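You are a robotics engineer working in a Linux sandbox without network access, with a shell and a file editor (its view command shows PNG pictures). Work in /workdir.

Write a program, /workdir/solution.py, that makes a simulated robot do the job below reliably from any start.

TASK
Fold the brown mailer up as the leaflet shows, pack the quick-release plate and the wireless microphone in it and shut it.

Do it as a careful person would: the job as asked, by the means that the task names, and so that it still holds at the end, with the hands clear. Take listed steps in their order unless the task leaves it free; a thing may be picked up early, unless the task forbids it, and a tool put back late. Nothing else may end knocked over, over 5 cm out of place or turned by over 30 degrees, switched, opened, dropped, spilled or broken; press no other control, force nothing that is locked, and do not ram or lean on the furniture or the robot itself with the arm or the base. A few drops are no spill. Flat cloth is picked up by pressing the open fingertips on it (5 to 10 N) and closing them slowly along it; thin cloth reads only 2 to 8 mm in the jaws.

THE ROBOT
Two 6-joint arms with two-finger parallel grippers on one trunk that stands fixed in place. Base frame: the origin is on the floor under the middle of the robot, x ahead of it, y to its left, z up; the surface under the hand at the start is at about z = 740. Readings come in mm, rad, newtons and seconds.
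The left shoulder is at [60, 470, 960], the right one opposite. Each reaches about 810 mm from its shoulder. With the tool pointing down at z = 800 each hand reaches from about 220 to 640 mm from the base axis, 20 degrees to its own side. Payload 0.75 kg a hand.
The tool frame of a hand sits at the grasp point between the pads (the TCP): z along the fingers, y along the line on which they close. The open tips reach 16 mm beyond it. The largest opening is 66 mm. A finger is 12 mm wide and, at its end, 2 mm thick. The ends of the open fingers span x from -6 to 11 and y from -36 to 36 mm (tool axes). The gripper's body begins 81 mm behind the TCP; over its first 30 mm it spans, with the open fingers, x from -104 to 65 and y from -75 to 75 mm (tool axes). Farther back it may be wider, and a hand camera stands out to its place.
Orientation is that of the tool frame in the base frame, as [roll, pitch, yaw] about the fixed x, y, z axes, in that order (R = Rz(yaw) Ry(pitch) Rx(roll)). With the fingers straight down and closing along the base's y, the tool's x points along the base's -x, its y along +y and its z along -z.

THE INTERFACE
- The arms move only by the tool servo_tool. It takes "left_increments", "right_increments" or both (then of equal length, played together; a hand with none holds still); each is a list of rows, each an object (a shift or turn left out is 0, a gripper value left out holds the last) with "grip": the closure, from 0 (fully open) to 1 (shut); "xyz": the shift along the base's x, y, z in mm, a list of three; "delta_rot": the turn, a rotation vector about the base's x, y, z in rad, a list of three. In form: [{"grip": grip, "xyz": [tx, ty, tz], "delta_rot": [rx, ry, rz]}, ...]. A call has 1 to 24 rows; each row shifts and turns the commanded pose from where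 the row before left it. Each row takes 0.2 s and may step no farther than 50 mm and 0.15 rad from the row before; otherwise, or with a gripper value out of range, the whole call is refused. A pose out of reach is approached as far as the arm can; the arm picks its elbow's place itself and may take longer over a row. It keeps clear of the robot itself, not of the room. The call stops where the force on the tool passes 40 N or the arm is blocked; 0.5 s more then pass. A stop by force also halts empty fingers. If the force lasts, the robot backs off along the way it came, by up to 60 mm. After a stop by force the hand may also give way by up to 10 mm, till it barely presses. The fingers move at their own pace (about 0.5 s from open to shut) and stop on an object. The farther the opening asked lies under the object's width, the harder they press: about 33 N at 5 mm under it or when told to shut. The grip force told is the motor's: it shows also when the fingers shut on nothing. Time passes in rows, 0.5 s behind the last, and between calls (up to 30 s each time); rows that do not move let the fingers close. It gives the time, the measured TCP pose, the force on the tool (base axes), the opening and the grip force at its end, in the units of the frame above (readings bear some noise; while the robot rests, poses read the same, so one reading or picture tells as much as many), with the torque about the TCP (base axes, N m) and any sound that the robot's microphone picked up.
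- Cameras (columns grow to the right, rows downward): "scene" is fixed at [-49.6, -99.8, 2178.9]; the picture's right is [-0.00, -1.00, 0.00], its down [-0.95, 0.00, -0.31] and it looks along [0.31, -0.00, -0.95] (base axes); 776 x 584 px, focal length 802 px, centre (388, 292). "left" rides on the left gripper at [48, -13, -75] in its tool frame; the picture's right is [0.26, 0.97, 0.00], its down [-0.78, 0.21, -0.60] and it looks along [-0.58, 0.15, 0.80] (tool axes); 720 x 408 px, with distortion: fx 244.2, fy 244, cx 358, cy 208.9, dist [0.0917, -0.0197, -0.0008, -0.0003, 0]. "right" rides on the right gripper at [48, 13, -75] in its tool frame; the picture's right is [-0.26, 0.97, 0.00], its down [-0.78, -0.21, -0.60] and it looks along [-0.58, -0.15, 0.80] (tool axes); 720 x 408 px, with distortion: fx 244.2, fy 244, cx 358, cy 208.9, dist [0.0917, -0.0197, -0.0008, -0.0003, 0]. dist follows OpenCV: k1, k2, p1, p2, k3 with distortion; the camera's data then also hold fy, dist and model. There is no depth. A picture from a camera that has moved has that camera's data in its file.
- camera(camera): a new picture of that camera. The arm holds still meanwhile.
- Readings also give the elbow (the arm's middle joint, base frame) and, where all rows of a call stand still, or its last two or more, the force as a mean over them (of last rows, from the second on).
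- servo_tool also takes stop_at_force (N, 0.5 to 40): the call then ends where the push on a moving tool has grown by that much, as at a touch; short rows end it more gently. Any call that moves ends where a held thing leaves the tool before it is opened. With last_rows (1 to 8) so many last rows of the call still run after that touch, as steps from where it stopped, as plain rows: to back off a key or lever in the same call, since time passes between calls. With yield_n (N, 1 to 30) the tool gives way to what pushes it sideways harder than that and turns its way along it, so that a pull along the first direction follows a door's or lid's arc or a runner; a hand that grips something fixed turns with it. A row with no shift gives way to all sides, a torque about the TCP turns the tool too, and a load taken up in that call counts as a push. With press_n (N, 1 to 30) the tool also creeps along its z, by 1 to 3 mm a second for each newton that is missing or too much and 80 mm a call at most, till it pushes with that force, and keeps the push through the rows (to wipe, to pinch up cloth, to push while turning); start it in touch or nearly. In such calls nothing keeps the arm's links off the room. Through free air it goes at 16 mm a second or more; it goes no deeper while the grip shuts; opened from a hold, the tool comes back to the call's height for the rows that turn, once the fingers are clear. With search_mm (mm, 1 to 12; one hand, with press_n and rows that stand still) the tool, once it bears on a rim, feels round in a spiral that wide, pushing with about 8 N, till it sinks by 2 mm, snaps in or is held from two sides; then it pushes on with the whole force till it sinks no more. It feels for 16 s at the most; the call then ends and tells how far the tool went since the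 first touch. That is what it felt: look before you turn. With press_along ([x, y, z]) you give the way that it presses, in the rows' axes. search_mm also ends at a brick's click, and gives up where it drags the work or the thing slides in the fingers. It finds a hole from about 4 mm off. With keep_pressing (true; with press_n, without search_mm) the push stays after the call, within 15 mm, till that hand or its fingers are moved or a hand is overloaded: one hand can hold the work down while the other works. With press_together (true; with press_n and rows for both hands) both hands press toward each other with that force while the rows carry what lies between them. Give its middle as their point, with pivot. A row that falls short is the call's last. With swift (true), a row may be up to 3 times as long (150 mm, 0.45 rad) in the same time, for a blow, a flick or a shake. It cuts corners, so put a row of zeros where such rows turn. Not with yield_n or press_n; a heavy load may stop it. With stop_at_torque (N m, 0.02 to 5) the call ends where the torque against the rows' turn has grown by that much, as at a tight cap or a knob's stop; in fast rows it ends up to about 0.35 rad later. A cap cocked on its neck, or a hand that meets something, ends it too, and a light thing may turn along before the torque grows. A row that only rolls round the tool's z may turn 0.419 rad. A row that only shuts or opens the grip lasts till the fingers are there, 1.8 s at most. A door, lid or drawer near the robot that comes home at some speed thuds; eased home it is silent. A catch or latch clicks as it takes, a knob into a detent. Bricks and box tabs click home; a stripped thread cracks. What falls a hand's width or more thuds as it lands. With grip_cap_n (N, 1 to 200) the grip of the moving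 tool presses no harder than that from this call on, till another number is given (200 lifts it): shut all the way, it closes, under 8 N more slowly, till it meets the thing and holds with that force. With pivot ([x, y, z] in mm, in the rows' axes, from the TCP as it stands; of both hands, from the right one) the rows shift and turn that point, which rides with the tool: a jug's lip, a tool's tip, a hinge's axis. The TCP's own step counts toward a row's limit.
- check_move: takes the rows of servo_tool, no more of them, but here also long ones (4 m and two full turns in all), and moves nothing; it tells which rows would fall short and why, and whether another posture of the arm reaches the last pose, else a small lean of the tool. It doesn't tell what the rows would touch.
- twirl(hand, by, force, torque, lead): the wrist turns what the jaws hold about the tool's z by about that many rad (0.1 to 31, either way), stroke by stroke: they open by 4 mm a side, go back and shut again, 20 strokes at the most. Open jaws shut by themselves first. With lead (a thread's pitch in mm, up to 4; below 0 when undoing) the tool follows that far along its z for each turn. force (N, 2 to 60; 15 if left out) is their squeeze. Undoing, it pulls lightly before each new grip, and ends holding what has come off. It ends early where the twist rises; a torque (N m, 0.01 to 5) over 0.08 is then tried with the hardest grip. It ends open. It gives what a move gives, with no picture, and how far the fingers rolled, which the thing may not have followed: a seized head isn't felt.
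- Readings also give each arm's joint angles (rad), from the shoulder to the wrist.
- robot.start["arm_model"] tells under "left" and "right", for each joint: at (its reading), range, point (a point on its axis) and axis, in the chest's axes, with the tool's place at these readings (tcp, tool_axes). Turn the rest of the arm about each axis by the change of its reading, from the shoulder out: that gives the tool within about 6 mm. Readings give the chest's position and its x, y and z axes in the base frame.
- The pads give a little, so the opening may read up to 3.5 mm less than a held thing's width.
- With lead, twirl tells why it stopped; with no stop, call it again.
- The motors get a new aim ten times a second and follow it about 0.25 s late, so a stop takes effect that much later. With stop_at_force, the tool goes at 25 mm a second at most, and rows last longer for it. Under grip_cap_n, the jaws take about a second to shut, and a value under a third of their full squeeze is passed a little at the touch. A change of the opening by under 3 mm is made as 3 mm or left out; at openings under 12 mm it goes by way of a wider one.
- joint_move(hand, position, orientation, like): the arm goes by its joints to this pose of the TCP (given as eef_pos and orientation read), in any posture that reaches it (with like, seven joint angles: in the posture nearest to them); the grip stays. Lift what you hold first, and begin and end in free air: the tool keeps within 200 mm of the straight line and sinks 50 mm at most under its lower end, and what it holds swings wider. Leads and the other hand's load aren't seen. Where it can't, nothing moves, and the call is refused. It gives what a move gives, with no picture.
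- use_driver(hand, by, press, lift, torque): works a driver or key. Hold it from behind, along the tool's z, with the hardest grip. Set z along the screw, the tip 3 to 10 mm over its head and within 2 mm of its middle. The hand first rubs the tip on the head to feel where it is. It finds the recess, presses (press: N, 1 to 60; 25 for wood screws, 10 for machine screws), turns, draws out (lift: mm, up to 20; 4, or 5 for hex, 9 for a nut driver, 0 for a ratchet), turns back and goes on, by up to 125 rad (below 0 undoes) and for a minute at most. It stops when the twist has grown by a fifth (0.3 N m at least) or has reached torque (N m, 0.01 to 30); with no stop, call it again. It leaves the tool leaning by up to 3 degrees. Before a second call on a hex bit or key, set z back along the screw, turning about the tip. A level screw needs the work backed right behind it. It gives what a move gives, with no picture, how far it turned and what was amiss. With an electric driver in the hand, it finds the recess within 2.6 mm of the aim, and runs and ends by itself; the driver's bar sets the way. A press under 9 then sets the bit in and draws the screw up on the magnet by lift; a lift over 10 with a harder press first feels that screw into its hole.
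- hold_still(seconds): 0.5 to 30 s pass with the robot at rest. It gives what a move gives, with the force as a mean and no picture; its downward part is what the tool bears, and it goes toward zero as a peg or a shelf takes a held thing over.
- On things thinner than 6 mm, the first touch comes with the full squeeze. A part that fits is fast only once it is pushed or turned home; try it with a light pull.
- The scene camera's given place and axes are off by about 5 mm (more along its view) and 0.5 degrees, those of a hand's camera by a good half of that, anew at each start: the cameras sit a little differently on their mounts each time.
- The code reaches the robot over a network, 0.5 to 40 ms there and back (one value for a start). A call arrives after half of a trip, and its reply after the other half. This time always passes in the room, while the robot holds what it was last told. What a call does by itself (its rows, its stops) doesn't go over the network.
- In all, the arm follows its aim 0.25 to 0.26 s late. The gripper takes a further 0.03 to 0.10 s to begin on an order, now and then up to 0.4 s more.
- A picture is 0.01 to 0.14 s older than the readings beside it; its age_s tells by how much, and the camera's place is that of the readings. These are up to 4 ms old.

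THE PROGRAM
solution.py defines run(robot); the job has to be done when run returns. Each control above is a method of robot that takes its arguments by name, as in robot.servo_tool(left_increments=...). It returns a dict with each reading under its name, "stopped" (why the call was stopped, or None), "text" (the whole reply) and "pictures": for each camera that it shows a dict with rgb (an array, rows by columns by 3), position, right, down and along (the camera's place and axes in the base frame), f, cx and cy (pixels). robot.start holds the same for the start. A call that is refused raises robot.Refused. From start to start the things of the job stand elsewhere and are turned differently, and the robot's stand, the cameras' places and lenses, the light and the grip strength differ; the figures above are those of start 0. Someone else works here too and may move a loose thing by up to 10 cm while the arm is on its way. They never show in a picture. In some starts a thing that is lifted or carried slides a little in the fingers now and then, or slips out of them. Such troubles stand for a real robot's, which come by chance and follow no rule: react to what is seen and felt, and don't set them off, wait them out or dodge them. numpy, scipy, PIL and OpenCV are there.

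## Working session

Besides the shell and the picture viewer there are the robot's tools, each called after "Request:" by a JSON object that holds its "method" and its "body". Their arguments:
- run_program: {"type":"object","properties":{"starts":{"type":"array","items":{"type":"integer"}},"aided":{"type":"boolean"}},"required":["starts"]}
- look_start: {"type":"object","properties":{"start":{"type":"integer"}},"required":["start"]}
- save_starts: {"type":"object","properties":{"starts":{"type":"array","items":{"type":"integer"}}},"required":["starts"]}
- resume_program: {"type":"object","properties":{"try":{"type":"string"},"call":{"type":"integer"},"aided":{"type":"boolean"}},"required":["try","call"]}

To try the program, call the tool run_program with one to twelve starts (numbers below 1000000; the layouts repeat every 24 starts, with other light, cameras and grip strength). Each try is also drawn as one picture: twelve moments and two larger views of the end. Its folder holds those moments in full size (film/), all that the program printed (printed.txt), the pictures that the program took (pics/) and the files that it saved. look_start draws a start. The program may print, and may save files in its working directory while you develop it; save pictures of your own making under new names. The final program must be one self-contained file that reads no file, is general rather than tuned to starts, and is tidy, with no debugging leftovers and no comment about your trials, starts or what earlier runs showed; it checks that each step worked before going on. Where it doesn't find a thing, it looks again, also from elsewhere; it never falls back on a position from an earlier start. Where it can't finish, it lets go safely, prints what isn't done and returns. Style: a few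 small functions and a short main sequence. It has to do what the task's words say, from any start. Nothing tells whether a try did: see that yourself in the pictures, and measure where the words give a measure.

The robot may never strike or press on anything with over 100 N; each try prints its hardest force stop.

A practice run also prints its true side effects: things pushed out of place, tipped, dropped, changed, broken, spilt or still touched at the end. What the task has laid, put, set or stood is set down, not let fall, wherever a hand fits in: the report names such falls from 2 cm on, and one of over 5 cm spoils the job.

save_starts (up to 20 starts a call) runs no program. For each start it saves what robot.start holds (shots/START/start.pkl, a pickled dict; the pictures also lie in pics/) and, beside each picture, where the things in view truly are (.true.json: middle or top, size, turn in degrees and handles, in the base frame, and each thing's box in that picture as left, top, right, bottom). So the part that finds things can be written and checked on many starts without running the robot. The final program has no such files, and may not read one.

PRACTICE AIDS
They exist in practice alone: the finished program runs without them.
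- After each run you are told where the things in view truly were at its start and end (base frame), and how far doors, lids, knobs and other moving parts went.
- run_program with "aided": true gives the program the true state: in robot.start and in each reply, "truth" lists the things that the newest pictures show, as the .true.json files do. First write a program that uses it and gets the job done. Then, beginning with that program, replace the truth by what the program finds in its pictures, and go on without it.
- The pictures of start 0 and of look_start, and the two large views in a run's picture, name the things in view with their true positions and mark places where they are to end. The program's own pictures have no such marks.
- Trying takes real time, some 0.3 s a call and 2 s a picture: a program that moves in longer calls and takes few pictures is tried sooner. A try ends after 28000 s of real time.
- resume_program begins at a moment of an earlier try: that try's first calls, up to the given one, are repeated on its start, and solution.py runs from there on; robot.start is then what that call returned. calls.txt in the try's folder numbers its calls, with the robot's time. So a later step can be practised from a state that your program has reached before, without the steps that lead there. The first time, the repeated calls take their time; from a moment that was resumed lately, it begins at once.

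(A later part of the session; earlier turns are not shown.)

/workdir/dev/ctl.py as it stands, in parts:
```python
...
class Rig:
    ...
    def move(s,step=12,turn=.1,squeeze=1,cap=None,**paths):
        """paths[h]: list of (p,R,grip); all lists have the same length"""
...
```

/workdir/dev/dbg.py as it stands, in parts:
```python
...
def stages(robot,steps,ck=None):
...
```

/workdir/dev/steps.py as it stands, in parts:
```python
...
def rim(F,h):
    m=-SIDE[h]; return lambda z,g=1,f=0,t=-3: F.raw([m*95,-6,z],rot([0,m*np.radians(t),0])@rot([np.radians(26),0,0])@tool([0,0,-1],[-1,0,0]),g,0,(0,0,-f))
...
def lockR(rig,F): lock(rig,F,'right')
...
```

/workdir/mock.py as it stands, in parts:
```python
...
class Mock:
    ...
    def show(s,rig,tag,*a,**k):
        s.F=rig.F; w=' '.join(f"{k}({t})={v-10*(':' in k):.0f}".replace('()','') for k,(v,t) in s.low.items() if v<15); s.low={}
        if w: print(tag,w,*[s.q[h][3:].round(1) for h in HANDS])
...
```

```bash
cd /workdir && cat mk.sh && wc -l dev/*.py && cat dev/base.py dev/ctl.py
```

```text
cat dev/base.py dev/ctl.py dev/model.py dev/dbg.py dev/par${1:-13}.py dev/steps.py dev/e.py > solution.py
   35 dev/base.py
   34 dev/cal.py
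   16 dev/cam.py
  103 dev/ctl.py
   73 dev/dbg.py
    1 dev/e.py
   38 dev/e_back.py
   14 dev/e_front.py
   49 dev/fit.py
   23 dev/flat.py
   21 dev/kin.py
   26 dev/model.py
   51 dev/old_walls.py
    4 dev/par13.py
   20 dev/shape.py
  130 dev/steps.py
  638 total
import numpy as np, pickle, time, cv2
from scipy.spatial.transform import Rotation as Rot
HANDS=('left','right'); SIDE={'left':1,'right':-1}
def unit(v):
    v=np.array(v,float); return v/np.linalg.norm(v)
def rot(v): return cv2.Rodrigues(np.array(v,float))[0]
def rotvec(R): return Rot.from_matrix(R).as_rotvec()
def pose(r,h): return np.array(r[h+'_eef_pos']), Rot.from_euler('xyz',r[h+'_orientation']).as_matrix()
def joints(r,h): return np.array(r[h+'_joint angles'])[[0,1,3,4,5,6]]
def tool(z,y):
    z=unit(z); y=np.array(y,float); y=unit(y-z*(y@z))
    return np.c_[np.cross(y,z),y,z]
class Kin:
    def __init__(s,m,chest=np.array([0,0,960.])):
        k=[0,1,3,4,5,6]
        s.at=np.array(m['at'])[k]; s.ax=np.array(m['axis'])[k]; s.pt=np.array(m['point'])[k]+chest
        s.ax/=np.linalg.norm(s.ax,axis=1)[:,None]
        s.rng=np.array(m['range'])[k]; s.tcp=np.array(m['tcp'])+chest
        s.R=Rot.from_matrix(np.array(m['tool_axes']).T).as_matrix()
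    def fk(s,q):
        R=np.eye(3); t=np.zeros(3); P=[];A=[]
        for i in range(6):
            P.append(R@s.pt[i]+t); A.append(R@s.ax[i])
            Ri=rot(s.ax[i]*(q[i]-s.at[i]))
            t=R@(s.pt[i]-Ri@s.pt[i])+t; R=R@Ri
        return R@s.tcp+t,R@s.R,np.array(P),np.array(A)
    def ik(s,p,R,q):
        q=np.array(q,float)
        for _ in range(60):
            p0,R0,P,A=s.fk(q); e=np.r_[p-p0,200*rotvec(R@R0.T)]
            if np.abs(e).max()<.02: break
            J=np.r_[np.cross(A,p0-P).T,200*A.T]
            dq=np.linalg.solve(J.T@J+25*np.eye(6),J.T@e); dq*=min(1,.4/np.abs(dq).max())
            q=np.clip(q+dq,s.rng[:,0],s.rng[:,1])
        return q,np.abs(e).max()
def gravity(P,A,R):
    parts=[(.8,(P[1]+P[2])/2,1),(.35,(P[2]+P[3])/2,2),(.4,(P[3]+P[4])/2,3),(.1,(P[4]+P[5])/2,4),(.85,P[4]+R[:,2]*110-R[:,0]*15,5)]
    t=np.zeros(6)
    for m,c,j in parts:
        t[:j+1]+=np.einsum('ij,ij->i',A[:j+1],np.cross(c-P[:j+1],[0,0,-9.81e-3*m]))
    return t
class Arm:
    def __init__(s,h,start):
        s.h=h; s.K=Kin(start['arm_model'][h]); s.par=np.zeros(15)
        s.cmd=pose(start,h); s.q=joints(start,h); s.way=np.zeros(6); s.grip=0.; s.force=np.zeros(3); s.bent=s.q
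        s.mid=np.array([0,2.8,1.4,0,0,0]); s.half=np.array([3.7,2.6,3.2,3.5,5,3.5])
    def true(s,q):
        p,R,P,A=s.K.fk(q); g=gravity(P,A,R)
        p,R,P,A=s.K.fk(q+s.par[:6]+np.r_[0,s.par[6:10]*g[1:5],0])
        B=rot(np.r_[s.par[13:15],0]); return B@(p-P[1])+P[1]+s.par[10:13],B@R
    def solve(s,p,R,q):
        pn,Rn=p,R
        for _ in range(3):
            q,e=s.K.ik(pn,Rn,q); pt,Rt=s.true(q); p0,R0=s.K.fk(q)[:2]; pn=p0+p-pt; Rn=R@Rt.T@R0
        return s.K.ik(pn,Rn,q)
    def give(s,q,force):
        p,R,P,A=s.K.fk(q); return np.array([7,2.8,3.3,10,11,10])*(np.cross(A,p+12*R[:,2]-P)@force)/1e6
    def lead(s,q,way):
        p,R,P,A=s.K.fk(q); g=gravity(P,A,R); k=np.array([1,g[1],g[2],1,1,1])
        return (way*s.half-s.mid)*k/1000
    def room(s,path,q):
        least=.5
        for a,b in zip(path,path[1:]):
            for t in (.34,.67,1):
                q,e=s.K.ik(blend(a[0],b[0],t),rot(t*rotvec(b[1]@a[1].T))@a[1],q)
                least=min(least,abs(q[4])-.1,(q-s.K.rng[:,0]).min(),(s.K.rng[:,1]-q).min()-.01*e)
                if e>1: return least-1
        return least
    def row(s,p,R,grip):
        d=p-s.cmd[0]; d*=min(1,49/(np.linalg.norm(d)+1e-9)); r=rotvec(R@s.cmd[1].T); r*=min(1,.149/(np.linalg.norm(r)+1e-9))
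        s.cmd=(s.cmd[0]+d,rot(r)@s.cmd[1]); return dict(xyz=d.tolist(),delta_rot=r.tolist(),grip=grip)
class Rig:
    def __init__(s,robot):
        s.robot=robot; s.r=robot.start; s.arm={h:Arm(h,robot.start) for h in HANDS}; s.goal={}; s.log=[]
        for h in HANDS: s.goal[h]=s.now(h)
    def reading(s,h): return s.arm[h].K.ik(*pose(s.r,h),joints(s.r,h))[0]
    def now(s,h): return s.arm[h].true(s.reading(h))
    def jump(s,h,p,R,like=None):
        a=s.arm[h]; q,e=a.solve(np.array(p,float),R,a.q if like is None else like); pn,Rn=a.K.fk(q)[:2]
        s.r=s.robot.joint_move(hand=h,position=pn.tolist(),orientation=Rot.from_matrix(Rn).as_euler('xyz').tolist(),like=np.insert(q,2,0).tolist())
        a.way=np.sign(q-a.q); a.q=a.bent=q; a.force=np.zeros(3); a.cmd=(pn,Rn); s.goal[h]=(np.array(p,float),R)
    def move(s,step=12,turn=.1,squeeze=1,cap=None,**paths):
        """paths[h]: list of (p,R,grip); all lists have the same length"""
        warned=False; rows={h:[] for h in paths}; s.sent={h:[] for h in paths}
        for k in range(len(next(iter(paths.values())))):
            n=1
            for h,w in paths.items():
                p0,R0=s.goal[h]; n=max(n,int(np.ceil(max(np.linalg.norm(w[k][0]-p0)/step,abs(w[k][2]-s.arm[h].grip)/squeeze,np.linalg.norm((w[k][3] if len(w[k])>3 else 0)-s.arm[h].force)/8,np.linalg.norm(rotvec(w[k][1]@R0.T))/turn))))
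            for h,w in paths.items():
                a=s.arm[h]; p0,R0=s.goal[h]; p1,R1,g=w[k][:3]; f=w[k][3] if len(w[k])>3 else np.zeros(3); wv=rotvec(R1@R0.T)
                for t in np.arange(1,n+1)/n:
                    q,e=a.solve(p0+t*(p1-p0),rot(t*wv)@R0,a.q)
                    s.sent[h].append((p0+t*(p1-p0),rot(t*wv)@R0))
                    if (e>1 or abs(q[4])<.12) and not warned: warned=True; print('IK',h,round(e,1),q.round(2))
                    b=q+a.give(q,a.force+t*(f-a.force)); a.way=np.clip(a.way+(b-a.bent)/.002,-1,1); a.q=q; a.bent=b
                    rows[h].append((*a.K.fk(b+a.lead(q,a.way))[:2],float(a.grip+t*(g-a.grip))))
                s.goal[h]=(np.array(p1,float),R1); a.grip=g; a.force=f
        i=0; N=len(next(iter(rows.values())))
        while i<N:
            s.r=s.robot.servo_tool(**{h+'_increments':[s.arm[h].row(*w) for w in v[i:i+24]] for h,v in rows.items()},**({'grip_cap_n':cap} if cap else {}))
            odd=[k for k in s.r if 'reach' in k]; why=s.r['stopped']; news(s.r)
            if why and 'left the tool' in why:
                print('slip',why[:40]); i+=int(why.split('row ')[1].split()[0].strip(':'))-1
                for h in rows: s.arm[h].cmd=pose(s.r,h)
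            elif why or odd: print('STOP',why,[(k,s.r[k]) for k in odd]); raise SystemExit
            else: i+=24
    def fly(s,step=30,**goals):
        """straight line of the tool, with the wrist winding the way that its joints allow"""
        ends={}
        for h,g in goals.items():
            a=s.arm[h]; tries=[a.solve(g[0],g[1],np.r_[a.q[:3],0,1.2,roll]) for roll in (-2,0,2)]
            ends[h]=min(tries,key=lambda t:t[1]*10+np.abs(t[0]-a.q).sum()+40*max(0,abs(t[0][5])-2.7))[0]
        n=max(2,int(max(np.abs(ends[h]-s.arm[h].q).max() for h in goals)/.25)+1)
        s.move(step=step,turn=.145,**{h:[(blend(s.goal[h][0],g[0],t),s.arm[h].true(blend(s.arm[h].q,ends[h],t))[1],blend(s.arm[h].grip,g[2],t)) for t in np.arange(1,n)/n]+[g] for h,g in goals.items()})
    def standby(s,h,R): return np.array([340,340*SIDE[h],1090])+200*R[:,2],R
    def rest(s,*hands):
        s.move(step=40,**{h:[(*s.standby(h,s.goal[h][1]),s.arm[h].grip)] for h in hands or HANDS})
    def enter(s,**paths):
        """from standby to the first pose of each path, in the posture that leaves the joints most room along it"""
        for h,path in paths.items():
            a=s.arm[h]; path=[s.standby(h,path[0][1])]+list(path); options=[]
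            for bend in (1,-1):
                for roll in (-2,0,2):
                    for twist in (-1.5,1.5):
                        q,e=a.solve(*path[0],np.r_[a.q[:3],twist,bend,roll])
                        if e<1 and all(np.abs(q-o[1]).max()>.1 for o in options): options.append((a.room(path,q)-.02*np.abs(q-a.q).sum(),q))
            room,q=max(options,key=lambda o:o[0])
            if room<0: print('NO ROOM',h,round(room,2))
            s.swing(h,q)
        s.move(step=40,**{h:[path[0]] for h,path in paths.items()})
    def swing(s,h,q,parts=1):
        a=s.arm[h]; p,R=a.K.fk(q)[:2]
        try: s.r=s.robot.joint_move(hand=h,position=p.tolist(),orientation=Rot.from_matrix(R).as_euler('xyz').tolist(),like=np.insert(q,2,0).tolist())
        except s.robot.Refused as e:
            print('refused',str(e)[:150])
            if parts>4: raise
            s.swing(h,(a.q+q)/2,parts*2); s.swing(h,q,parts*2); return
        a.way=np.sign(q-a.q); a.q=a.bent=q; a.force=np.zeros(3); a.cmd=(p,R); s.goal[h]=a.true(q)
```

```bash
cd /workdir && cat dev/model.py dev/dbg.py dev/par13.py dev/steps.py dev/e.py
```

```text
def mirrored(half): return half+[(-u,v) for u,v in half[::-1] if u]
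def blank_panels():
    """name: (parent, point on the hinge, hinge axis, outline when flat)"""
    P={'base':(None,(0,0),(1,0),mirrored([(98.2,61.5),(98.2,-61.5)])),
       'front':('base',(0,-61.5),(-1,0),mirrored([(95,-61.5),(95,-124.3),(10,-124.3),(7,-117.2),(0,-114.3)])),
       'back':('base',(0,61.5),(1,0),mirrored([(95,124.5),(95,61.5)])),
       'lid':('back',(0,124.5),(1,0),mirrored([(87.3,244.3),(87.3,124.5)])),
       'tuck':('lid',(0,244.3),(1,0),mirrored([(61,301.7),(69,300),(75.5,295.5),(79.8,289),(81.3,281),(81.3,244.3)]))}
    ear=[(95,124),(128,120),(151.5,106),(151.5,68),(148.5,65.3),(95,65.3)]
    for side,s in (('left',-1),('right',1)):
        for name,parent,hinge,outline in (
            ('front ear','front',95,[(u,-v) for u,v in ear[::-1]]),('back ear','back',95,ear),
            ('wing','lid',87.3,[(87.3,237.3),(140.2,219),(140.2,176),(130,161.5),(120.5,150),(108.5,137),(98,130),(87.3,127)]),
            ('outer','base',98.2,[(98.2,63.5),(161.3,63.5),(161.3,-63.5),(98.2,-63.5)]),
            ('top',side+' outer',161.3,[(161.3,59),(168,59),(168,-59),(161.3,-59)]),
            ('inner',side+' top',168,[(168,59),(228,55),(228,45),(231,43),(231,23),(228,21),(228,-21),(231,-23),(231,-43),(228,-45),(228,-55),(168,-59)])):
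            P[side+' '+name]=(parent,(s*hinge,0),(0,-s),[(s*u,v) for u,v in outline[::s]])
    return P
PANELS=blank_panels()
def folded(angles):
    """name: (R, t) that takes flat (u, v, height over the middle of the card) into the blank's frame"""
    T={None:(np.eye(3),np.array([0,0,1.5]))}
    for name,(parent,point,axis,_) in PANELS.items():
        R0,t0=T[parent]; c=np.r_[point,0]; R=rot(np.r_[axis,0]*np.radians(angles.get(name,0)))
        T[name]=(R0@R,t0+R0@(c-R@c))
    return T
ORDER=['front wall','back wall','left front ear','left back ear','right front ear','right back ear','left outer wall','left wall top','left inner wall','right outer wall','right wall top','right inner wall','lid','left lid wing','right lid wing','tuck flap']
SHORT='F B lfe lbe rfe rbe lo lt li ro rt ri L lw rw T'.split()
def truths(rig): return {t['name'].replace('brown mailer','').strip():t for t in rig.r.get('truth',[])}
def show(rig,tag,pics=()):
    for c in pics: rig.r={**rig.r,**{k:v for k,v in rig.robot.camera(camera=c).items() if k in('truth',)}}
    T=truths(rig); b=T.get('',{})
    a=' '.join(f"{s}{T[n]['now']:.0f}" for s,n in zip(SHORT,ORDER) if n in T and abs(T[n]['now'])>.5)
    e=' '.join(f"{h[0]}{np.round(rig.now(h)[0]-rig.goal[h][0]).astype(int).tolist()}F{np.round(rig.r[h+'_ft_force']).astype(int).tolist()}{'w%.0f'%rig.r[h+'_width'] if abs(rig.r[h+'_width']-66*(1-rig.arm[h].grip))>1.5 else ''}".replace(' ','') for h in HANDS)
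    snd=[str(v) for k,v in rig.r.items() if 'sound' in k or 'heard' in k]
    print(tag,b.get('centre'),b.get('yaw'),b.get('tilt'),'|',a,'|',e,*snd)
def dirn(az,el): az,el=np.radians([az,el]); return np.array([np.cos(az)*np.cos(el),np.sin(az)*np.cos(el),-np.sin(el)])
class Frame:
    def __init__(s,x,y,a): s.set(x,y,a)
    def set(s,x,y,a): s.R=rot([0,0,a]); s.O=np.array([x,y,740.]); s.a=a
    def at(s,tip,az,el,roll=0,grip=1,off=0):
        """roll 0: closing direction horizontal, camera below; 90: tool y up"""
        R=s.R@tool(dirn(az,el),dirn(az+90,0))@rot([0,0,np.radians(roll)])
        return s.O+s.R@np.array(tip,float)-R@[3,off*33*(1-grip),16],R,grip
    def pose(s,tip,az,tilt=0,nod=0,dummy=1,grip=1,force=(0,0,0)):
        d=np.r_[cs(az),0]; l=np.r_[cs(az+90),0]
        R=s.R@rot(-np.radians(tilt)*l)@rot(-np.radians(nod)*d)@np.c_[-dummy*l,-dummy*d,[0,0,-1]]
        return s.O+s.R@np.array(tip,float)-R@[4,dummy*33*(1-grip),16],R,grip,s.R@np.array(force,float)
    def raw(s,tip,R,grip=1,off=0,force=(0,0,0)):
        R=s.R@R; return s.O+s.R@np.array(tip,float)-R@[4,off,16],R,grip,s.R@np.array(force,float)
    def update(s,rig,guess=None):
        T=truths(rig); A=[];B=[]
        ref={'':(0,0),'inside':(0,4)}; piv={'back wall':(0,61.5),'front wall':(0,-61.5),'left outer wall':(-98.2,0),'right outer wall':(98.2,0)}
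        for k,v in piv.items():
            if k in T: A.append(complex(*v));B.append(complex(*T[k]['pivot'][:2]))
        if '' in T: A.append(0);B.append(complex(*T['']['centre'][:2]))
        if len(A)<2:
            if guess is not None: s.set(*guess)
            print('no update'); return
        A=np.array(A);B=np.array(B); r=np.sum((B-B.mean())*np.conj(A-A.mean())); r/=abs(r); c=B.mean()-r*A.mean()
        s.set(c.real,c.imag,np.angle(r))
class Counted:
    def __init__(s,robot): s.robot=robot; s.n=0; s.start=robot.start
    def __getattr__(s,k):
        f=getattr(s.robot,k)
        if k=='Refused': return f
        def g(**a): s.n+=1; return f(**a)
        return g
def setup(robot):
    rig=Rig(Counted(robot))
    for h in HANDS: rig.arm[h].par=np.array(PAR[h]); rig.goal[h]=rig.now(h)
    return rig,Frame(*BLANK)
def stages(robot,steps,ck=None):
    if ck:
        D=pickle.load(open('/workdir/runs/'+ck,'rb')); rig=Rig.__new__(Rig); rig.robot=Counted(robot); rig.robot.n=D['n']; rig.r=robot.start; rig.goal=D['goal']; rig.arm={}
        for h in HANDS:
            rig.arm[h]=a=Arm.__new__(Arm); a.force=np.zeros(3); a.bent=D['arm'][h]['q']; a.__dict__.update(D['arm'][h]); a.K=Kin.__new__(Kin); a.K.__dict__.update(D['K'][h])
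        F=Frame(*D['F'])
        if type(robot).__name__=='Mock': robot.sync(rig)
    else: rig,F=setup(robot)
    rig.F=F; RIG.append(rig)
    for f in steps:
        f(rig,F); print('##',f.__name__,'call',rig.robot.n,'t',rig.r.get('time'))
        if not type(robot).__name__=='Mock': pickle.dump(dict(n=rig.robot.n,goal=rig.goal,F=(*F.O[:2],F.a),K={h:a.K.__dict__ for h,a in rig.arm.items()},arm={h:{k:v for k,v in a.__dict__.items() if k!='K'} for h,a in rig.arm.items()}),open(f.__name__+'.pkl','wb'))
def cs(a): return np.array([np.cos(np.radians(a)),np.sin(np.radians(a))])

def touch(rig,over=3,**poses):
    rig.move(**{h:[(p-[0,0,over],R,g)] for h,(p,R,g,*_) in poses.items()},step=8)
    return {h:round(float((rig.now(h)[0]-poses[h][0])[2]),1) for h in poses}
def blend(a,b,t): return a+(b-a)*t

STATE={}
def assume(**k): STATE.update({n.replace('_',' '):v for n,v in k.items()})
RIG=[]
AVOID=set()

def news(r):
    for k,v in r.items():
        if not k.startswith(('left_','right_','chest','left joints allow','right joints allow')) and k not in('stopped','text','time','pictures','truth'): print('NEWS',k,str(v)[:160])
# cam left [ 0.5 -3.8 -4.5]
# cam right [-2.7 -2.1 -1.3]
PAR= {'left': [-0.01914, 0.01077, -0.01947, 0.04748, -0.02551, -0.00228, -0.00046, 0.00429, 0.0068, -0.00254, -7.75781, -2.22537, 1.56112, 0.00163, -0.00408], 'right': [-0.00754, 0.02426, -0.0198, 0.01816, -0.02937, -0.02693, -0.00082, 0.0023, 0.01168, 0.00057, -8.99932, -0.00905, -0.2293, 0.00658, -0.00675]}
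BLANK= [286.7187, -17.0704, -1.4804]
def place(rig,F,home=(400,0,-np.pi/2),u=115):
    home=np.array(home)
    for i in range(3):
        rig.fly(**pair(F,u,0,30,6)); dz=touch(rig,**pair(F,u,0,3,6))
        G=Frame(*blend(np.array([*F.O[:2],F.a]),home,1.05)); A=pair(F,u,0,3,6,dz=dz); B=pair(G,u,0,3,6,dz=dz)
        f={h:(B[h][0]-A[h][0])/max(10,np.linalg.norm(B[h][0]-A[h][0]))*4-[0,0,7] for h in HANDS}
        go(rig,[{h:(*X[h][:3],f[h]) for h in HANDS} for X in (A,B)],step=10,turn=.04); show(rig,('drag',dz))
        go(rig,[B,pair(G,u,0,40,6)]); show(rig,'drag',['scene']); F.update(rig,home)
        if np.abs((np.array([*F.O[:2],F.a])-home)/[6,8,.04]).max()<1: break
def pair(F,u,v,z,tilt=2,grip=1,dz=None,dummy=1,nod=0):
    return {h:F.pose([-s*u,v,z+(dz[h] if dz else 0)],90-90*s,tilt,s*nod,s*dummy,grip) for h,s in SIDE.items()}
def go(rig,P,**k): rig.move(**{h:[p[h] for p in P] for h in P[0]},**k)
def pry(rig,F,hinge,edge,v,top):
    go(rig,[pair(F,edge+12,v,25)],step=20)
    dz=touch(rig,**pair(F,edge+10,v,0))
    r=edge-hinge-8
    arc=lambda t,r: pair(F,hinge+r*cs(t)[0],v,1.5+r*cs(t)[1],2+.4*t,dz=dz)
    go(rig,[pair(F,edge+10,v,-1,dz=dz),pair(F,edge-4,v,-.5,dz=dz)],step=4); show(rig,('in',dz))
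    go(rig,[arc(t,r) for t in np.linspace(6,top,8)],step=8); show(rig,'up',['scene'])
    go(rig,[arc(top*.6,r+12),arc(top*.3,r+30),pair(F,edge+35,v,40)]); show(rig,'off')
def park(rig,F):
    T=truths(rig); W=Frame(0,0,0); P={}
    for h,n in (('left','quick-release plate'),('right','wireless microphone')):
        c=T[n]['centre']
        P[h]=(np.array(c[:2]),T[n]['yaw'])
    def G(h,xy,yaw,z,g):
        yaw=(yaw+90+20*SIDE[h]+90)%180-90-20*SIDE[h]
        return np.r_[xy,740+z+16],rot([0,0,np.radians(yaw)])@np.diag([-1.,1,-1]),g
    for h in HANDS: rig.jump(h,*G(h,*P[h],100,0)[:2])
    rig.move(**{h:[G(h,*P[h],40,0),G(h,*P[h],5,0),G(h,*P[h],5,.5),G(h,*P[h],5,.5),G(h,*P[h],5,.5),G(h,*P[h],14,.5)]+[G(h,[400,430*s],90,z,g) for z,g in((14,.5),(5,.5),(5,0),(5,0),(60,0))] for h,s in SIDE.items()},step=20)
    for h in HANDS: rig.move(**{h:[pair(F,115,0,100)[h]]},step=30)
def ears(rig,F):
    pry(rig,F,95,151.5,-88,92); F.update(rig)
    pry(rig,F,95,151.5,88,92); F.update(rig); rig.move(**{h:[p] for h,p in pair(F,190,88,130).items()},step=30); rig.rest()
def wall(rig,F,s,e=30):
    name='back' if s>0 else 'front'; assume(**{name:0},lid=0,tuck=0,right_wing=0,left_wing=0)
    def W(h,th,gap=0,back=0,f=0,actual=None,eps=None):
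        m=-SIDE[h]; u=np.r_[m,0,0]
        def frame(th,eps):
            rad=np.r_[0,s*cs(th)[0],cs(th)[1]]; n=np.r_[0,-s*cs(th)[1],cs(th)[0]]
            return rad,cs(eps)[0]*u+cs(eps)[1]*n,cs(eps)[1]*u-cs(eps)[0]*n
        if eps is None: eps=np.interp(th,[22,35,60,90,115,138],[42,34,15,0,-8,-17])
        rad,along,normal=frame(th,eps); out=cs(e)[0]*along+cs(e)[1]*rad
        if actual: rad,along,_=frame(*actual)
        return F.raw(np.r_[95*m,61.5*s,1.5]+26*rad+20*along+back*out,tool(-out,-s*m*normal),1-gap/66,0,(0,0,-f))
    both=lambda *P,**k: rig.move(**{h:[W(h,*p) for p in P] for h in HANDS},**k)
    rig.enter(**{h:[W(h,22,34,90,0,(0,48))]+[W(h,t) for t in range(22,142,15)] for h in HANDS})
    both((22,34,45,0,(0,48)),(22,34,0,0,(0,52))); show(rig,'in',['right'])
    both((22,0),(22,0),(22,0),squeeze=.15); show(rig,'pinch')
    for ths in ((35,48),(60,75,90),(105,120),(130,140)):
        assume(**{name:ths[0]}); both(*[(t,0,0,3) for t in ths]); show(rig,ths[-1],['scene'])
    both(*[(t,0,0,2,None,eps) for t,eps in((125,-12),(110,-6),(95,0),(80,0),(68,0))],(68,30,0,0,None,0),(68,30,70,0,None,0)); assume(**{name:68}); rig.rest(); show(rig,'out',['scene']); F.update(rig)
def front(rig,F): wall(rig,F,-1)
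def back(rig,F): wall(rig,F,1)
def home(rig,F): place(rig,F,(418,0,-np.pi/2))
def angles(rig,**d):
    T=truths(rig); return {k:T[k+' wall']['now'] if k+' wall' in T else v for k,v in d.items()}
def other(h): return HANDS[h=='left']
def floor_hold(F,o,u=8):
    m=SIDE[o]; return lambda z,f=0: F.raw([u*m,0,z],rot([0,-m*np.radians(18),0])@tool([0,0,-1],[0,-m,0]),0,0,(0,0,-f))
def press(rig,F,o,u=8):
    H=floor_hold(F,o,u); rig.enter(**{o:[H(110),H(3)]}); rig.move(**{o:[H(20),H(3),H(3,18)]},step=16)
def lift(rig,F,o,u=8):
    H=floor_hold(F,o,u); rig.move(**{o:[H(3),H(130)]},step=25); rig.rest(o)
def fold_ears(rig,F,h,A,start,top,lean):
    m=-SIDE[h]; assume(**A,lid=0,tuck=0,right_wing=0,left_wing=0)
    def W(s,e,f=0,d=44,r=28,out=8):
        w=A['back' if s>0 else 'front']; rad=np.r_[0,s*cs(w)[0],cs(w)[1]]; n=np.r_[0,-s*cs(w)[1],cs(w)[0]]; u=np.r_[m,0,0]
        along=cs(e)[0]*u+cs(e)[1]*n; normal=cs(e)[1]*u-cs(e)[0]*n
        az=np.interp(e,[20,110,150],[s*12,-18*(s>0),-s*lean[s>0]]); axis=np.r_[m*cs(az)[0],cs(az)[1],1.1]
        return F.raw(np.r_[95*m,61.5*s,1.5]+r*rad+d*along+out*normal,tool(-axis,np.cross([0,0,1],axis)),1,0,-f*normal)
    rig.enter(**{h:[W(-1,start,d=90,r=70,out=20),W(-1,start),W(-1,top),W(1,start),W(1,top)]})
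    for s in (-1,1):
        come=[W(1,0,d=110,r=50,out=-40),W(1,0,d=100,r=35,out=20)] if s>0 and not start else [W(s,start,d=70-start/3,r=40,out=20)]
        rig.move(**{h:come+[W(s,start,out=20)]},step=25)
        rig.move(**{h:[W(s,e,2.5,r=np.interp(e,[90,150],[28,10])) for e in np.linspace(start+10,top,9)]}); show(rig,top,['scene'])
        rig.move(**{h:[W(s,e,r=10) for e in (145,120,100,80)]+[W(s,76,out=20,r=14),W(s,72,out=45)]},step=16)
    rig.move(**{h:[W(1,70,out=60),W(1,70,out=120,r=90)]},step=25); rig.rest(h); show(rig,'out',['scene']); F.update(rig)
def first_ears(rig,F,h):
    press(rig,F,other(h)); fold_ears(rig,F,h,angles(rig,front=68,back=62),0,170,(12,18)); lift(rig,F,other(h))
def earsR(rig,F): first_ears(rig,F,'right')
def earsL(rig,F): first_ears(rig,F,'left')
def inner(rig,F): rig.enter(**{h:[pair(F,240,0,60)[h],pair(F,200,0,50,26)[h]] for h in HANDS}); pry(rig,F,168,228,0,60); rig.move(**{h:[p] for h,p in pair(F,260,0,130).items()},step=30); rig.rest(); F.update(rig)
def roller(F,h):
    m=-SIDE[h]
    def W(al,be,ga,d,tilt,gap=0,f=0,out=3,v=-6):
        ph=al+be+ga; p=np.array([98.2,1.5])+63.1*cs(al)+6.7*cs(al+be)+d*cs(ph)+out*cs(ph-90); push=f*cs(ph+90)
        if gap<0: gap=min(66,99.7-gap-1-p[0])
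        R=rot([0,m*np.radians(tilt),0])@rot([np.radians(np.interp(tilt,[0,12,25,45],[26,23,8,0])),0,0])@tool([0,0,-1],[-1,0,0])
        return F.raw([m*p[0],v,p[1]],R,1-gap/66,m*gap/2,(m*push[0],0,push[1]))
    return W
def clamp(F,o):
    m=SIDE[o]
    def C(u,z,gap,f=0,v=2,e=24):
        R=tool([m*cs(e)[0],0,-cs(e)[1]],[0,m,0])
        return F.raw(np.array([-m*u,v,z])-R@[10,0,-21],R,1-gap/66,0,(0,0,-f))
    return C
def raise_side(rig,F,h):
    W=roller(F,h)
    up=[W(al,0,ga,d,45,0,f) for al,ga,d,f in ((0,35,42,1),(10,48,40,3),(25,50,38,3),(45,50,36,3),(65,52,34,3),(80,54,33,4),(90,55,32,6))]
    rig.enter(**{h:[W(0,0,40,110,45,out=30),W(0,0,27,60,45,out=20)]+up+[W(90,60,60,45,0),W(90,90,90,45,0)]})
    rig.move(**{h:[W(0,0,27,80,45,out=22),W(0,0,27,55,45,out=14),W(0,0,27,48,45,out=10)]},step=16)
    rig.move(**{h:up[:3]},step=8); show(rig,25,['scene'])
    rig.move(**{h:up[3:]},step=8); show(rig,90,['scene'])
def hold_walls(rig,F,o):
    C=clamp(F,o)
    rig.enter(**{o:[C(130,120,66),C(100,66,66),C(96,52,0)]})
    rig.move(**{o:[C(100,80,66),C(100,66,66),C(100,65,66,8)]}); show(rig,'touch',['scene',o])
    assume(front=90,back=90); [STATE.pop(k) for k in list(STATE) if 'ear' in k]
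    rig.move(**{o:[C(98,61,40,10),C(96,55,14,12),C(96,54,8,12)]},squeeze=.08); show(rig,'upright',['scene',o])
def rim(F,h):
    m=-SIDE[h]; return lambda z,g=1,f=0,t=-3: F.raw([m*95,-6,z],rot([0,m*np.radians(t),0])@rot([np.radians(26),0,0])@tool([0,0,-1],[-1,0,0]),g,0,(0,0,-f))
def lock(rig,F,h):
    W=roller(F,h); P=rim(F,h)
    rig.move(**{h:[W(91,0,55,32,t,0,6) for t in (25,12,0)]+[W(91,0,55,32,0,44,6)]},step=6,squeeze=.06); show(rig,'spread',['scene'])
    rig.move(**{h:[W(92,20,50,38,0,-10,6),W(92,45,48,45,0,-8,6),W(92,65,48,48,0,-5,6)]},step=5,squeeze=.06); show(rig,'over',['scene'])
    rig.move(**{h:[W(90,80,55,47,0,-2,5),W(90,80,75,46,0,-1,3),W(90,75,95,44,0,-1),P(24,.85),P(24),P(24),P(24)]},step=5,squeeze=.06); show(rig,'shut',['scene'])
    rig.move(**{h:[P(23,1,8),P(20,1,12),P(17,1,12),P(14,1,12),P(11,1,12)]},cap=8); show(rig,'seat',['scene'])
    rig.move(**{h:[P(14,1,10,0)]*3},cap=200)
def raiseR(rig,F):
    assume(front=70,back=62,lid=0,tuck=0,right_wing=0,left_wing=0,**{s+'_'+w+'_ear':85 for s in HANDS for w in('front','back')},left_inner=27)
    press(rig,F,'left',-15); raise_side(rig,F,'right'); lift(rig,F,'left',-15)
def holdL(rig,F): hold_walls(rig,F,'left')
def lockR(rig,F): lock(rig,F,'right')
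def release(rig,F,o='left'):
    C=clamp(F,o); rig.move(**{o:[C(96,56,8),C(100,85,8),C(130,130,8)]},step=16); rig.rest(o); show(rig,'released',['scene'])
def raiseL(rig,F): assume(front=87,back=87,lid=0,tuck=0,right_wing=0,left_wing=0); raise_side(rig,F,'left')
def lockL(rig,F): lock(rig,F,'left')
def leave(rig,F):
    rig.move(**{h:[rim(F,h)(14,1,0,0),rim(F,h)(14,.65,0,0),rim(F,h)(100,.65,0,0)] for h in HANDS},step=20,squeeze=.12); rig.rest(); show(rig,'left',['scene']); F.update(rig)
def run(robot): stages(robot,[earsR,earsL,inner,raiseR,holdL,lockR,release,raiseL,lockL,leave],'041_start13/back.pkl')
```

Request:
{"method": "resume_program", "body": {"try": "041_start13", "call": 59, "aided": true}}

```text
start 13: the program ran to its end; ended at 289 s after 98 calls; force stops 0; side effects: return box front is still touched; return box right side is still touched; return box right inner is still touched; picture: runs/050_start13/film.png
truly, at the start (base frame, mm): brown mailer middle [287.0, -17.0, 741.0], turned -85.0 degrees; quick-release plate middle [507.0, 217.0, 748.0], turned 1.0 degrees; brown mailer inside top [291.0, -17.0, 743.0], turned -85.0 degrees; wireless microphone middle [451.0, -298.0, 749.0], turned 132.0 degrees; brown mailer left back ear middle [367.0, 113.0, 741.0], turned to 0.0 degrees (shut 90.0, open 0.0); brown mailer left lid wing middle [461.0, 110.0, 741.0], turned to 0.0 degrees (shut 90.0, open 0.0); brown mailer left wall top middle [272.0, 147.0, 741.0], turned to 0.0 degrees (shut 90.0, open 0.0); brown mailer left inner wall middle [269.0, 181.0, 741.0], turned to 0.0 degrees (shut 90.0, open 0.0); brown mailer left outer wall middle [275.0, 112.0, 741.0], turned to 0.0 degrees (shut 90.0, open 0.0); brown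 mailer back wall middle [380.0, -9.0, 741.0], turned to -0.0 degrees (shut 90.0, open 0.0); brown mailer lid middle [470.0, 0.0, 741.0], turned to -0.0 degrees (shut 90.0, open 0.0); brown mailer left front ear middle [184.0, 97.0, 741.0], turned to -0.0 degrees (shut 90.0, open 0.0); brown mailer tuck flap middle [558.0, 7.0, 741.0], turned to -0.0 degrees (shut 90.0, open 0.0); brown mailer right inner wall middle [305.0, -215.0, 741.0], turned to 0.0 degrees (shut 90.0, open 0.0); brown mailer right wall top middle [302.0, -181.0, 741.0], turned to 0.0 degrees (shut 90.0, open 0.0); brown mailer right outer wall middle [298.0, -147.0, 741.0], turned to 0.0 degrees (shut 90.0, open 0.0)
truly, at the end (base frame, mm): brown mailer middle [388.0, -280.0, 816.0], turned -72.0 degrees; quick-release plate middle [404.0, 432.0, 748.0], turned 90.0 degrees; brown mailer inside top [392.0, -280.0, 815.0], turned -72.0 degrees; wireless microphone middle [401.0, -432.0, 749.0], turned 91.0 degrees; brown mailer right wall top middle [450.0, -335.0, 902.0], turned to 41.3 degrees (shut 90.0, open 0.0); brown mailer right front ear middle [403.0, -349.0, 895.0], turned to 89.5 degrees (shut 90.0, open 0.0); brown mailer right inner wall middle [433.0, -329.0, 878.0], turned to 106.9 degrees (shut 90.0, open 0.0); brown mailer right outer wall middle [433.0, -352.0, 878.0], turned to 87.6 degrees (shut 90.0, open 0.0); brown mailer right back ear middle [460.0, -349.0, 855.0], turned to 89.3 degrees (shut 90.0, open 0.0); brown mailer front wall middle [355.0, -264.0, 874.0], turned to 90.9 degrees (shut 90.0, open 0.0); brown mailer right lid wing middle [539.0, -317.0, 907.0], turned to 0.0 degrees (shut 90.0, open 0.0); brown mailer back wall middle [455.0, -266.0, 801.0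], turned to 87.7 degrees (shut 90.0, open 0.0); brown mailer lid middle [507.0, -221.0, 862.0], turned to -1.4 degrees (shut 90.0, open 0.0); brown mailer left inner wall middle [380.0, -184.0, 803.0], turned to 98.1 degrees (shut 90.0, open 0.0); brown mailer left wall top middle [395.0, -166.0, 823.0], turned to 81.2 degrees (shut 90.0, open 0.0); brown mailer left front ear middle [350.0, -182.0, 819.0], turned to 89.6 degrees (shut 90.0, open 0.0)
truly, parts that move: brown mailer left back ear turns from 90 (shut) to 0 (open) degrees: 0 at the start, 0 to 164.7 on the way, 89.5 at the end; brown mailer left lid wing turns from 90 (shut) to 0 (open) degrees: 0 at the start, 0 to 0.3 on the way, 0.2 at the end; brown mailer left wall top turns from 90 (shut) to 0 (open) degrees: 0 at the start, 0 to 81.5 on the way, 81.2 at the end; brown mailer left inner wall turns from 90 (shut) to 0 (open) degrees: 0 at the start, 0 to 110.9 on the way, 98.1 at the end; brown mailer left outer wall turns from 90 (shut) to 0 (open) degrees: 0 at the start, 0 to 90.4 on the way, 89.6 at the end; brown mailer back wall turns from 90 (shut) to 0 (open) degrees: -0 at the start, -0 to 87.7 on the way, 87.7 at the end; brown mailer lid turns from 90 (shut) to 0 (open) degrees: -0 at the start, -1.4 to -0 on the way, -1.4 at the end; brown mailer left front ear turns from 90 (shut) to 0 (open) degrees: -0 at the start, -0 to 171.3 on the way, 89.6 at the end
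.0, 741.0] -89.0 0 | lfe87 lbe84 rfe85 rbe82 lt1 li21 rt1 ri21 | l[0,-1,1]F[-3,3,-7] r[1,0,0]F[-2,-2,-7]
## inner call 106 t 199.1
25 [420.0, -4.0, 741.0] -89.0 0 | F66 B57 lfe87 lbe84 rfe85 rbe82 lt1 ro22 rt12 ri44 | l[-4,2,1]F[0,0,24] r[0,1,1]F[-2,-4,-7]
90 [420.0, -4.0, 741.0] -89.0 0 | F66 B57 lfe87 lbe84 rfe95 rbe94 lt1 ro92 rt9 ri38 | l[-4,2,1]F[-1,1,23] r[-1,0,-2]F[-7,-8,5]
## raiseR call 118 t 222.4
touch [420.0, -4.0, 741.0] -89.0 0 | F66 B59 lfe88 lbe86 rfe98 rbe97 lt1 li21 ro94 rt9 ri37 | l[-1,-1,4]F[-1,1,16] r[-1,3,-2]F[-4,-4,3]
upright [420.0, -4.0, 741.0] -89.0 0 | F91 B86 lfe93 lbe90 rbe90 lt1 ro90 rt12 ri41 | l[-1,-2,-2]F[-5,4,15] r[-1,3,-3]F[-3,-4,3]
## holdL call 126 t 232.7
spread [420.0, -3.0, 741.0] -89.0 0 | F91 B86 lfe94 lbe90 rbe90 lt1 ro90 rt13 ri45 | l[-1,-2,-2]F[-4,2,14] r[-4,4,0]F[8,12,-1]
over [420.0, -3.0, 741.0] -89.0 0 | F91 B86 lfe94 lbe90 rbe90 lt1 ro90 rt22 ri103 | l[-1,-3,-2]F[-3,0,15] r[-1,-5,-7]F[-6,-8,4]
shut [421.0, -5.0, 742.0] -89.0 0 | F91 B87 lfe94 lbe90 rbe90 lo1 lt1 ro90 rt58 ri122 | l[-1,-3,-2]F[-3,2,14] r[0,0,-1]F[-8,-12,3]w8
seat [421.0, -5.0, 741.0] -89.0 0 | F91 B87 lfe93 lbe90 rbe90 lo1 lt1 li21 ro90 rt60 ri120 | l[-1,-3,-2]F[-3,2,14] r[-1,-1,4]F[-2,-6,18]w9
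## lockR call 135 t 249.2
released [420.0, -6.0, 742.0] -90.0 0 | F91 B87 lfe88 lbe84 rbe90 ro90 rt60 ri120 L-1 | l[0,0,-3]F[9,-6,-3] r[-2,-2,0]F[6,10,1]w8
## release call 138 t 252.7
25 [421.0, -9.0, 742.0] -90.0 0 | F91 B87 lfe88 lbe84 rbe90 lo16 lt12 li45 ro90 rt60 ri119 | l[0,-1,-1]F[-1,3,-7] r[-1,-4,0]F[3,3,0]w8
90 [421.0, -9.0, 741.0] -90.0 0 | F91 lfe90 lbe89 rbe90 lo88 lt10 li41 ro90 rt60 ri119 L-1 | l[-1,-2,-2]F[-8,7,6] r[-1,-5,0]F[1,3,1]w8
## raiseL call 145 t 267.3
spread [421.0, -10.0, 741.0] -90.0 0 | F91 B87 lfe90 lbe90 rbe90 lo90 lt10 li41 ro90 rt60 ri119 | l[-3,-3,-1]F[7,-13,-1] r[-1,-5,0]F[3,4,0]w8
over [421.0, -10.0, 741.0] -90.0 0 | F91 B87 lfe90 lbe90 rbe90 lo90 lt77 li50 ro90 rt60 ri119 | l[0,4,-6]F[-8,9,5] r[-1,-6,0]F[2,3,0]w8
shut [419.0, -8.0, 741.0] -90.0 0 | F91 B87 lfe90 lbe90 rbe90 lo90 lt69 li111 ro90 rt60 ri120 | l[-1,-6,3]F[-4,6,5]w8 r[-3,-3,0]F[1,3,1]w8
NEWS heard click, click
seat [419.0, -8.0, 742.0] -90.0 0 | F91 B87 lfe90 lbe90 rbe90 lo90 lt81 li99 ro90 rt60 ri120 | l[-2,-5,8]F[-2,-1,20]w9 r[-3,-3,0]F[1,4,1]w8 click, click
## lockL call 154 t 283.5
left [388.0, -280.0, 816.0] -72.0 46 | F91 B88 lfe90 lbe90 rbe89 lo90 lt81 li98 ro88 rt41 ri107 L-1 | l[-1,1,-2]F[10,-6,-2] r[-1,1,-3]F[9,4,-2]
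## leave call 157 t 289.2
```

```bash
cd /workdir && cat runs/050_start13/printed.txt | cut -c1-170 | head -30; ls runs/050_start13 runs/050_start13/pics | head -60
```

```text
170 [422.0, -4.0, 741.0] -89.0 0 | F66 B62 lfe1 rfe167 rbe1 | l[-1,1,1]F[9,-9,19] r[-4,1,-2]F[5,1,3]
170 [422.0, -3.0, 741.0] -89.0 0 | F66 B56 lfe1 rfe86 rbe162 | l[-1,1,1]F[7,-8,19] r[1,-2,-1]F[-11,-6,5]
out [422.0, -3.0, 741.0] -89.0 0 | F66 B55 lfe1 rfe86 rbe82 | l[-1,1,1]F[5,-5,20] r[-2,-1,-3]F[9,3,0]
## earsR call 77 t 144.1
170 [422.0, -3.0, 741.0] -89.0 0 | F66 B55 lfe171 rfe85 rbe82 | l[-4,0,-4]F[4,-1,3] r[-2,-2,1]F[2,2,21]
170 [422.0, -3.0, 741.0] -89.0 0 | F66 B57 lfe88 lbe165 rfe85 rbe82 | l[2,3,-2]F[-11,6,5] r[-2,-2,1]F[1,1,23]
out [422.0, -3.0, 741.0] -89.0 0 | F66 B56 lfe88 lbe84 rfe85 rbe82 | l[-2,0,-1]F[10,-3,-1] r[-2,-2,1]F[1,0,22]
## earsL call 95 t 180.1
('in', {'left': 0.9, 'right': -1.5}) [423.0, -3.0, 741.0] -89.0 0 | lfe88 lbe84 rfe85 rbe82 | l[1,5,0]F[-11,12,7] r[2,-6,1]F[-13,-12,10]
up [425.0, -3.0, 741.0] -89.0 0 | lfe87 lbe84 rfe85 rbe82 lt12 li48 rt12 ri48 | l[4,4,4]F[10,-1,0] r[4,-5,4]F[10,0,1]
off [419.0, -3.0, 741.0] -89.0 0 | lfe87 lbe84 rfe85 rbe82 lt1 li21 rt1 ri21 | l[0,-1,1]F[-3,3,-7] r[1,0,0]F[-2,-2,-7]
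## inner call 106 t 199.1
25 [420.0, -4.0, 741.0] -89.0 0 | F66 B57 lfe87 lbe84 rfe85 rbe82 lt1 ro22 rt12 ri44 | l[-4,2,1]F[0,0,24] r[0,1,1]F[-2,-4,-7]
90 [420.0, -4.0, 741.0] -89.0 0 | F66 B57 lfe87 lbe84 rfe95 rbe94 lt1 ro92 rt9 ri38 | l[-4,2,1]F[-1,1,23] r[-1,0,-2]F[-7,-8,5]
## raiseR call 118 t 222.4
touch [420.0, -4.0, 741.0] -89.0 0 | F66 B59 lfe88 lbe86 rfe98 rbe97 lt1 li21 ro94 rt9 ri37 | l[-1,-1,4]F[-1,1,16] r[-1,3,-2]F[-4,-4,3]
upright [420.0, -4.0, 741.0] -89.0 0 | F91 B86 lfe93 lbe90 rbe90 lt1 ro90 rt12 ri41 | l[-1,-2,-2]F[-5,4,15] r[-1,3,-3]F[-3,-4,3]
## holdL call 126 t 232.7
spread [420.0, -3.0, 741.0] -89.0 0 | F91 B86 lfe94 lbe90 rbe90 lt1 ro90 rt13 ri45 | l[-1,-2,-2]F[-4,2,14] r[-4,4,0]F[8,12,-1]
over [420.0, -3.0, 741.0] -89.0 0 | F91 B86 lfe94 lbe90 rbe90 lt1 ro90 rt22 ri103 | l[-1,-3,-2]F[-3,0,15] r[-1,-5,-7]F[-6,-8,4]
shut [421.0, -5.0, 742.0] -89.0 0 | F91 B87 lfe94 lbe90 rbe90 lo1 lt1 ro90 rt58 ri122 | l[-1,-3,-2]F[-3,2,14] r[0,0,-1]F[-8,-12,3]w8
seat [421.0, -5.0, 741.0] -89.0 0 | F91 B87 lfe93 lbe90 rbe90 lo1 lt1 li21 ro90 rt60 ri120 | l[-1,-3,-2]F[-3,2,14] r[-1,-1,4]F[-2,-6,18]w9
## lockR call 135 t 249.2
released [420.0, -6.0, 742.0] -90.0 0 | F91 B87 lfe88 lbe84 rbe90 ro90 rt60 ri120 L-1 | l[0,0,-3]F[9,-6,-3] r[-2,-2,0]F[6,10,1]w8
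## release call 138 t 252.7
25 [421.0, -9.0, 742.0] -90.0 0 | F91 B87 lfe88 lbe84 rbe90 lo16 lt12 li45 ro90 rt60 ri119 | l[0,-1,-1]F[-1,3,-7] r[-1,-4,0]F[3,3,0]w8
90 [421.0, -9.0, 741.0] -90.0 0 | F91 lfe90 lbe89 rbe90 lo88 lt10 li41 ro90 rt60 ri119 L-1 | l[-1,-2,-2]F[-8,7,6] r[-1,-5,0]F[1,3,1]w8
## raiseL call 145 t 267.3
spread [421.0, -10.0, 741.0] -90.0 0 | F91 B87 lfe90 lbe90 rbe90 lo90 lt10 li41 ro90 rt60 ri119 | l[-3,-3,-1]F[7,-13,-1] r[-1,-5,0]F[3,4,0]w8
over [421.0, -10.0, 741.0] -90.0 0 | F91 B87 lfe90 lbe90 rbe90 lo90 lt77 li50 ro90 rt60 ri119 | l[0,4,-6]F[-8,9,5] r[-1,-6,0]F[2,3,0]w8
runs/050_start13:
calls.txt
earsL.pkl
earsR.pkl
film
film.png
holdL.pkl
inner.pkl
leave.pkl
lockL.pkl
lockR.pkl
pics
printed.txt
raiseL.pkl
raiseR.pkl
release.pkl
solution.py

runs/050_start13/pics:
079_scene.json
079_scene.png
090_scene.json
090_scene.png
095_scene.json
095_scene.png
099_scene.json
099_scene.png
111_scene.json
111_scene.png
116_scene.json
116_scene.png
120_scene.json
120_scene.png
131_scene.json
131_scene.png
143_scene.json
143_scene.png
145_scene.json
145_scene.png
152_scene.json
152_scene.png
153_left.json
153_left.png
155_scene.json
155_scene.png
156_left.json
156_left.png
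158_scene.json
158_scene.png
160_scene.json
160_scene.png
162_scene.json
162_scene.png
164_scene.json
164_scene.png
168_scene.json
168_scene.png
173_scene.json
173_scene.png
175_scene.json
```

View /workdir/runs/050_start13/film.png

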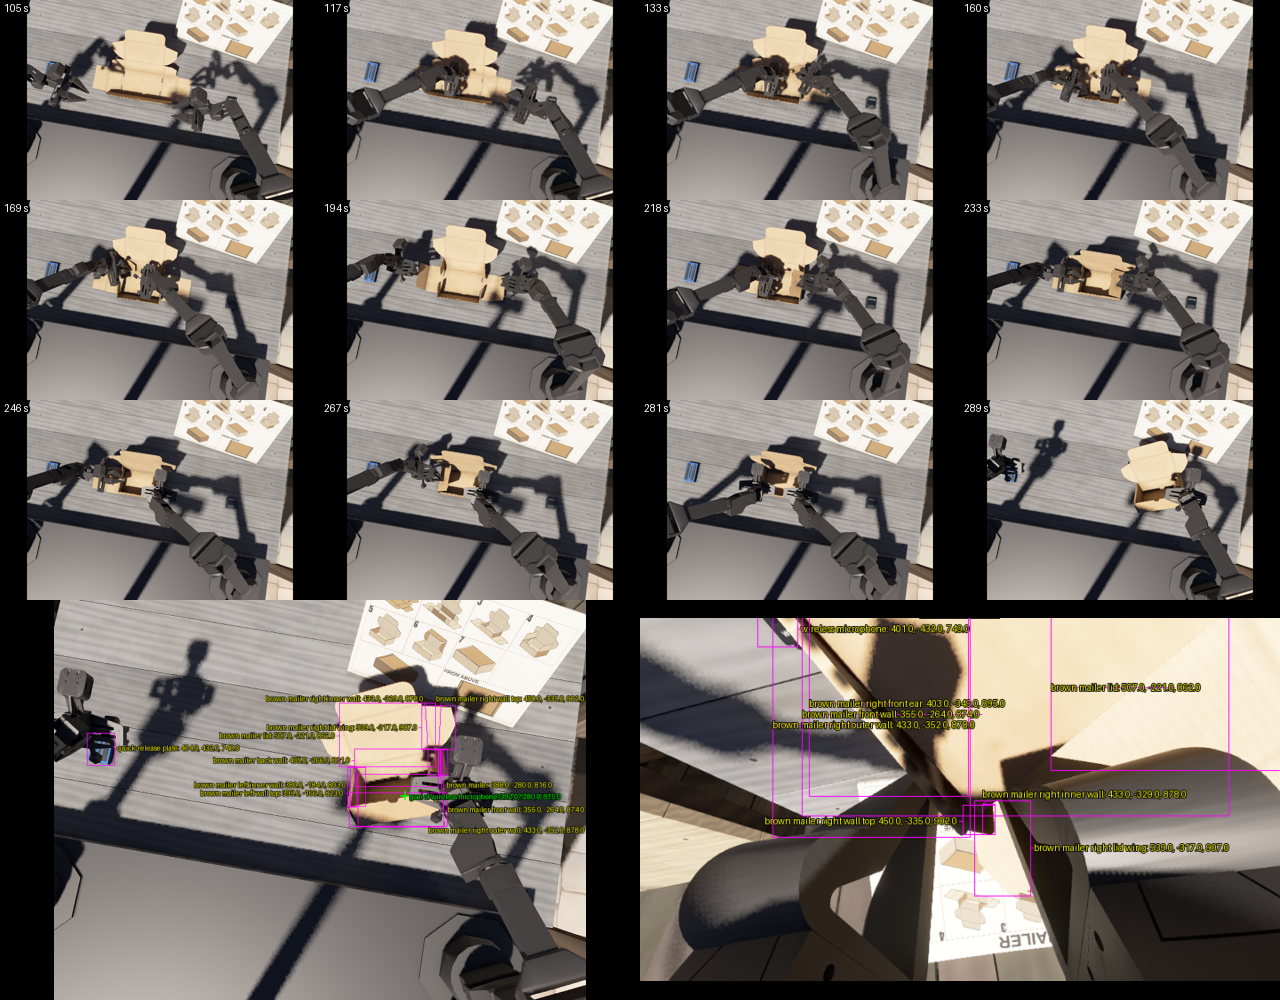

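```bash
cd /workdir
cat > dev/e.py <<'E'
def seat2(rig,F,h='right'):
    P=rim(F,h)
    for cap in (13,18):
        rig.move(**{h:[P(16,1,0),P(16,.7),P(16,.7),P(28,.7),P(28),P(28),P(28)]},cap=200); show(rig,'again',['scene'])
        rig.move(**{h:[P(28)]*3+[P(27,1,cap),P(24,1,1.6*cap),P(21,1,1.6*cap),P(18,1,1.6*cap),P(15,1,1.6*cap)]},cap=cap); show(rig,('seat',cap),['scene'])
def run(robot): stages(robot,[seat2],'050_start13/lockR.pkl')
E
sh mk.sh; grep -n "over\|shut\|spread" runs/043_start13/printed.txt | cut -c1-200
```

```text
1:spread [420.0, -2.0, 741.0] -90.0 0 | F86 B86 lfe92 lbe89 rbe90 lt1 ro90 rt14 ri43 | l[-1,-1,-2]F[-7,4,16]w5 r[-4,4,0]F[7,11,0]
2:over [421.0, -2.0, 741.0] -90.0 0 | F86 lfe92 lbe90 rfe90 rbe90 lt1 ro90 rt68 ri55 | l[-1,-2,-2]F[-7,4,16]w5 r[0,-5,-6]F[-7,-10,4]
5:shut [421.0, -3.0, 742.0] -90.0 0 | F86 B87 lfe92 lbe89 rfe90 rbe90 lt1 ro90 rt70 ri110 | l[-1,-2,-2]F[-4,2,14]w5 r[1,1,4]F[7,9,-3]w8
```

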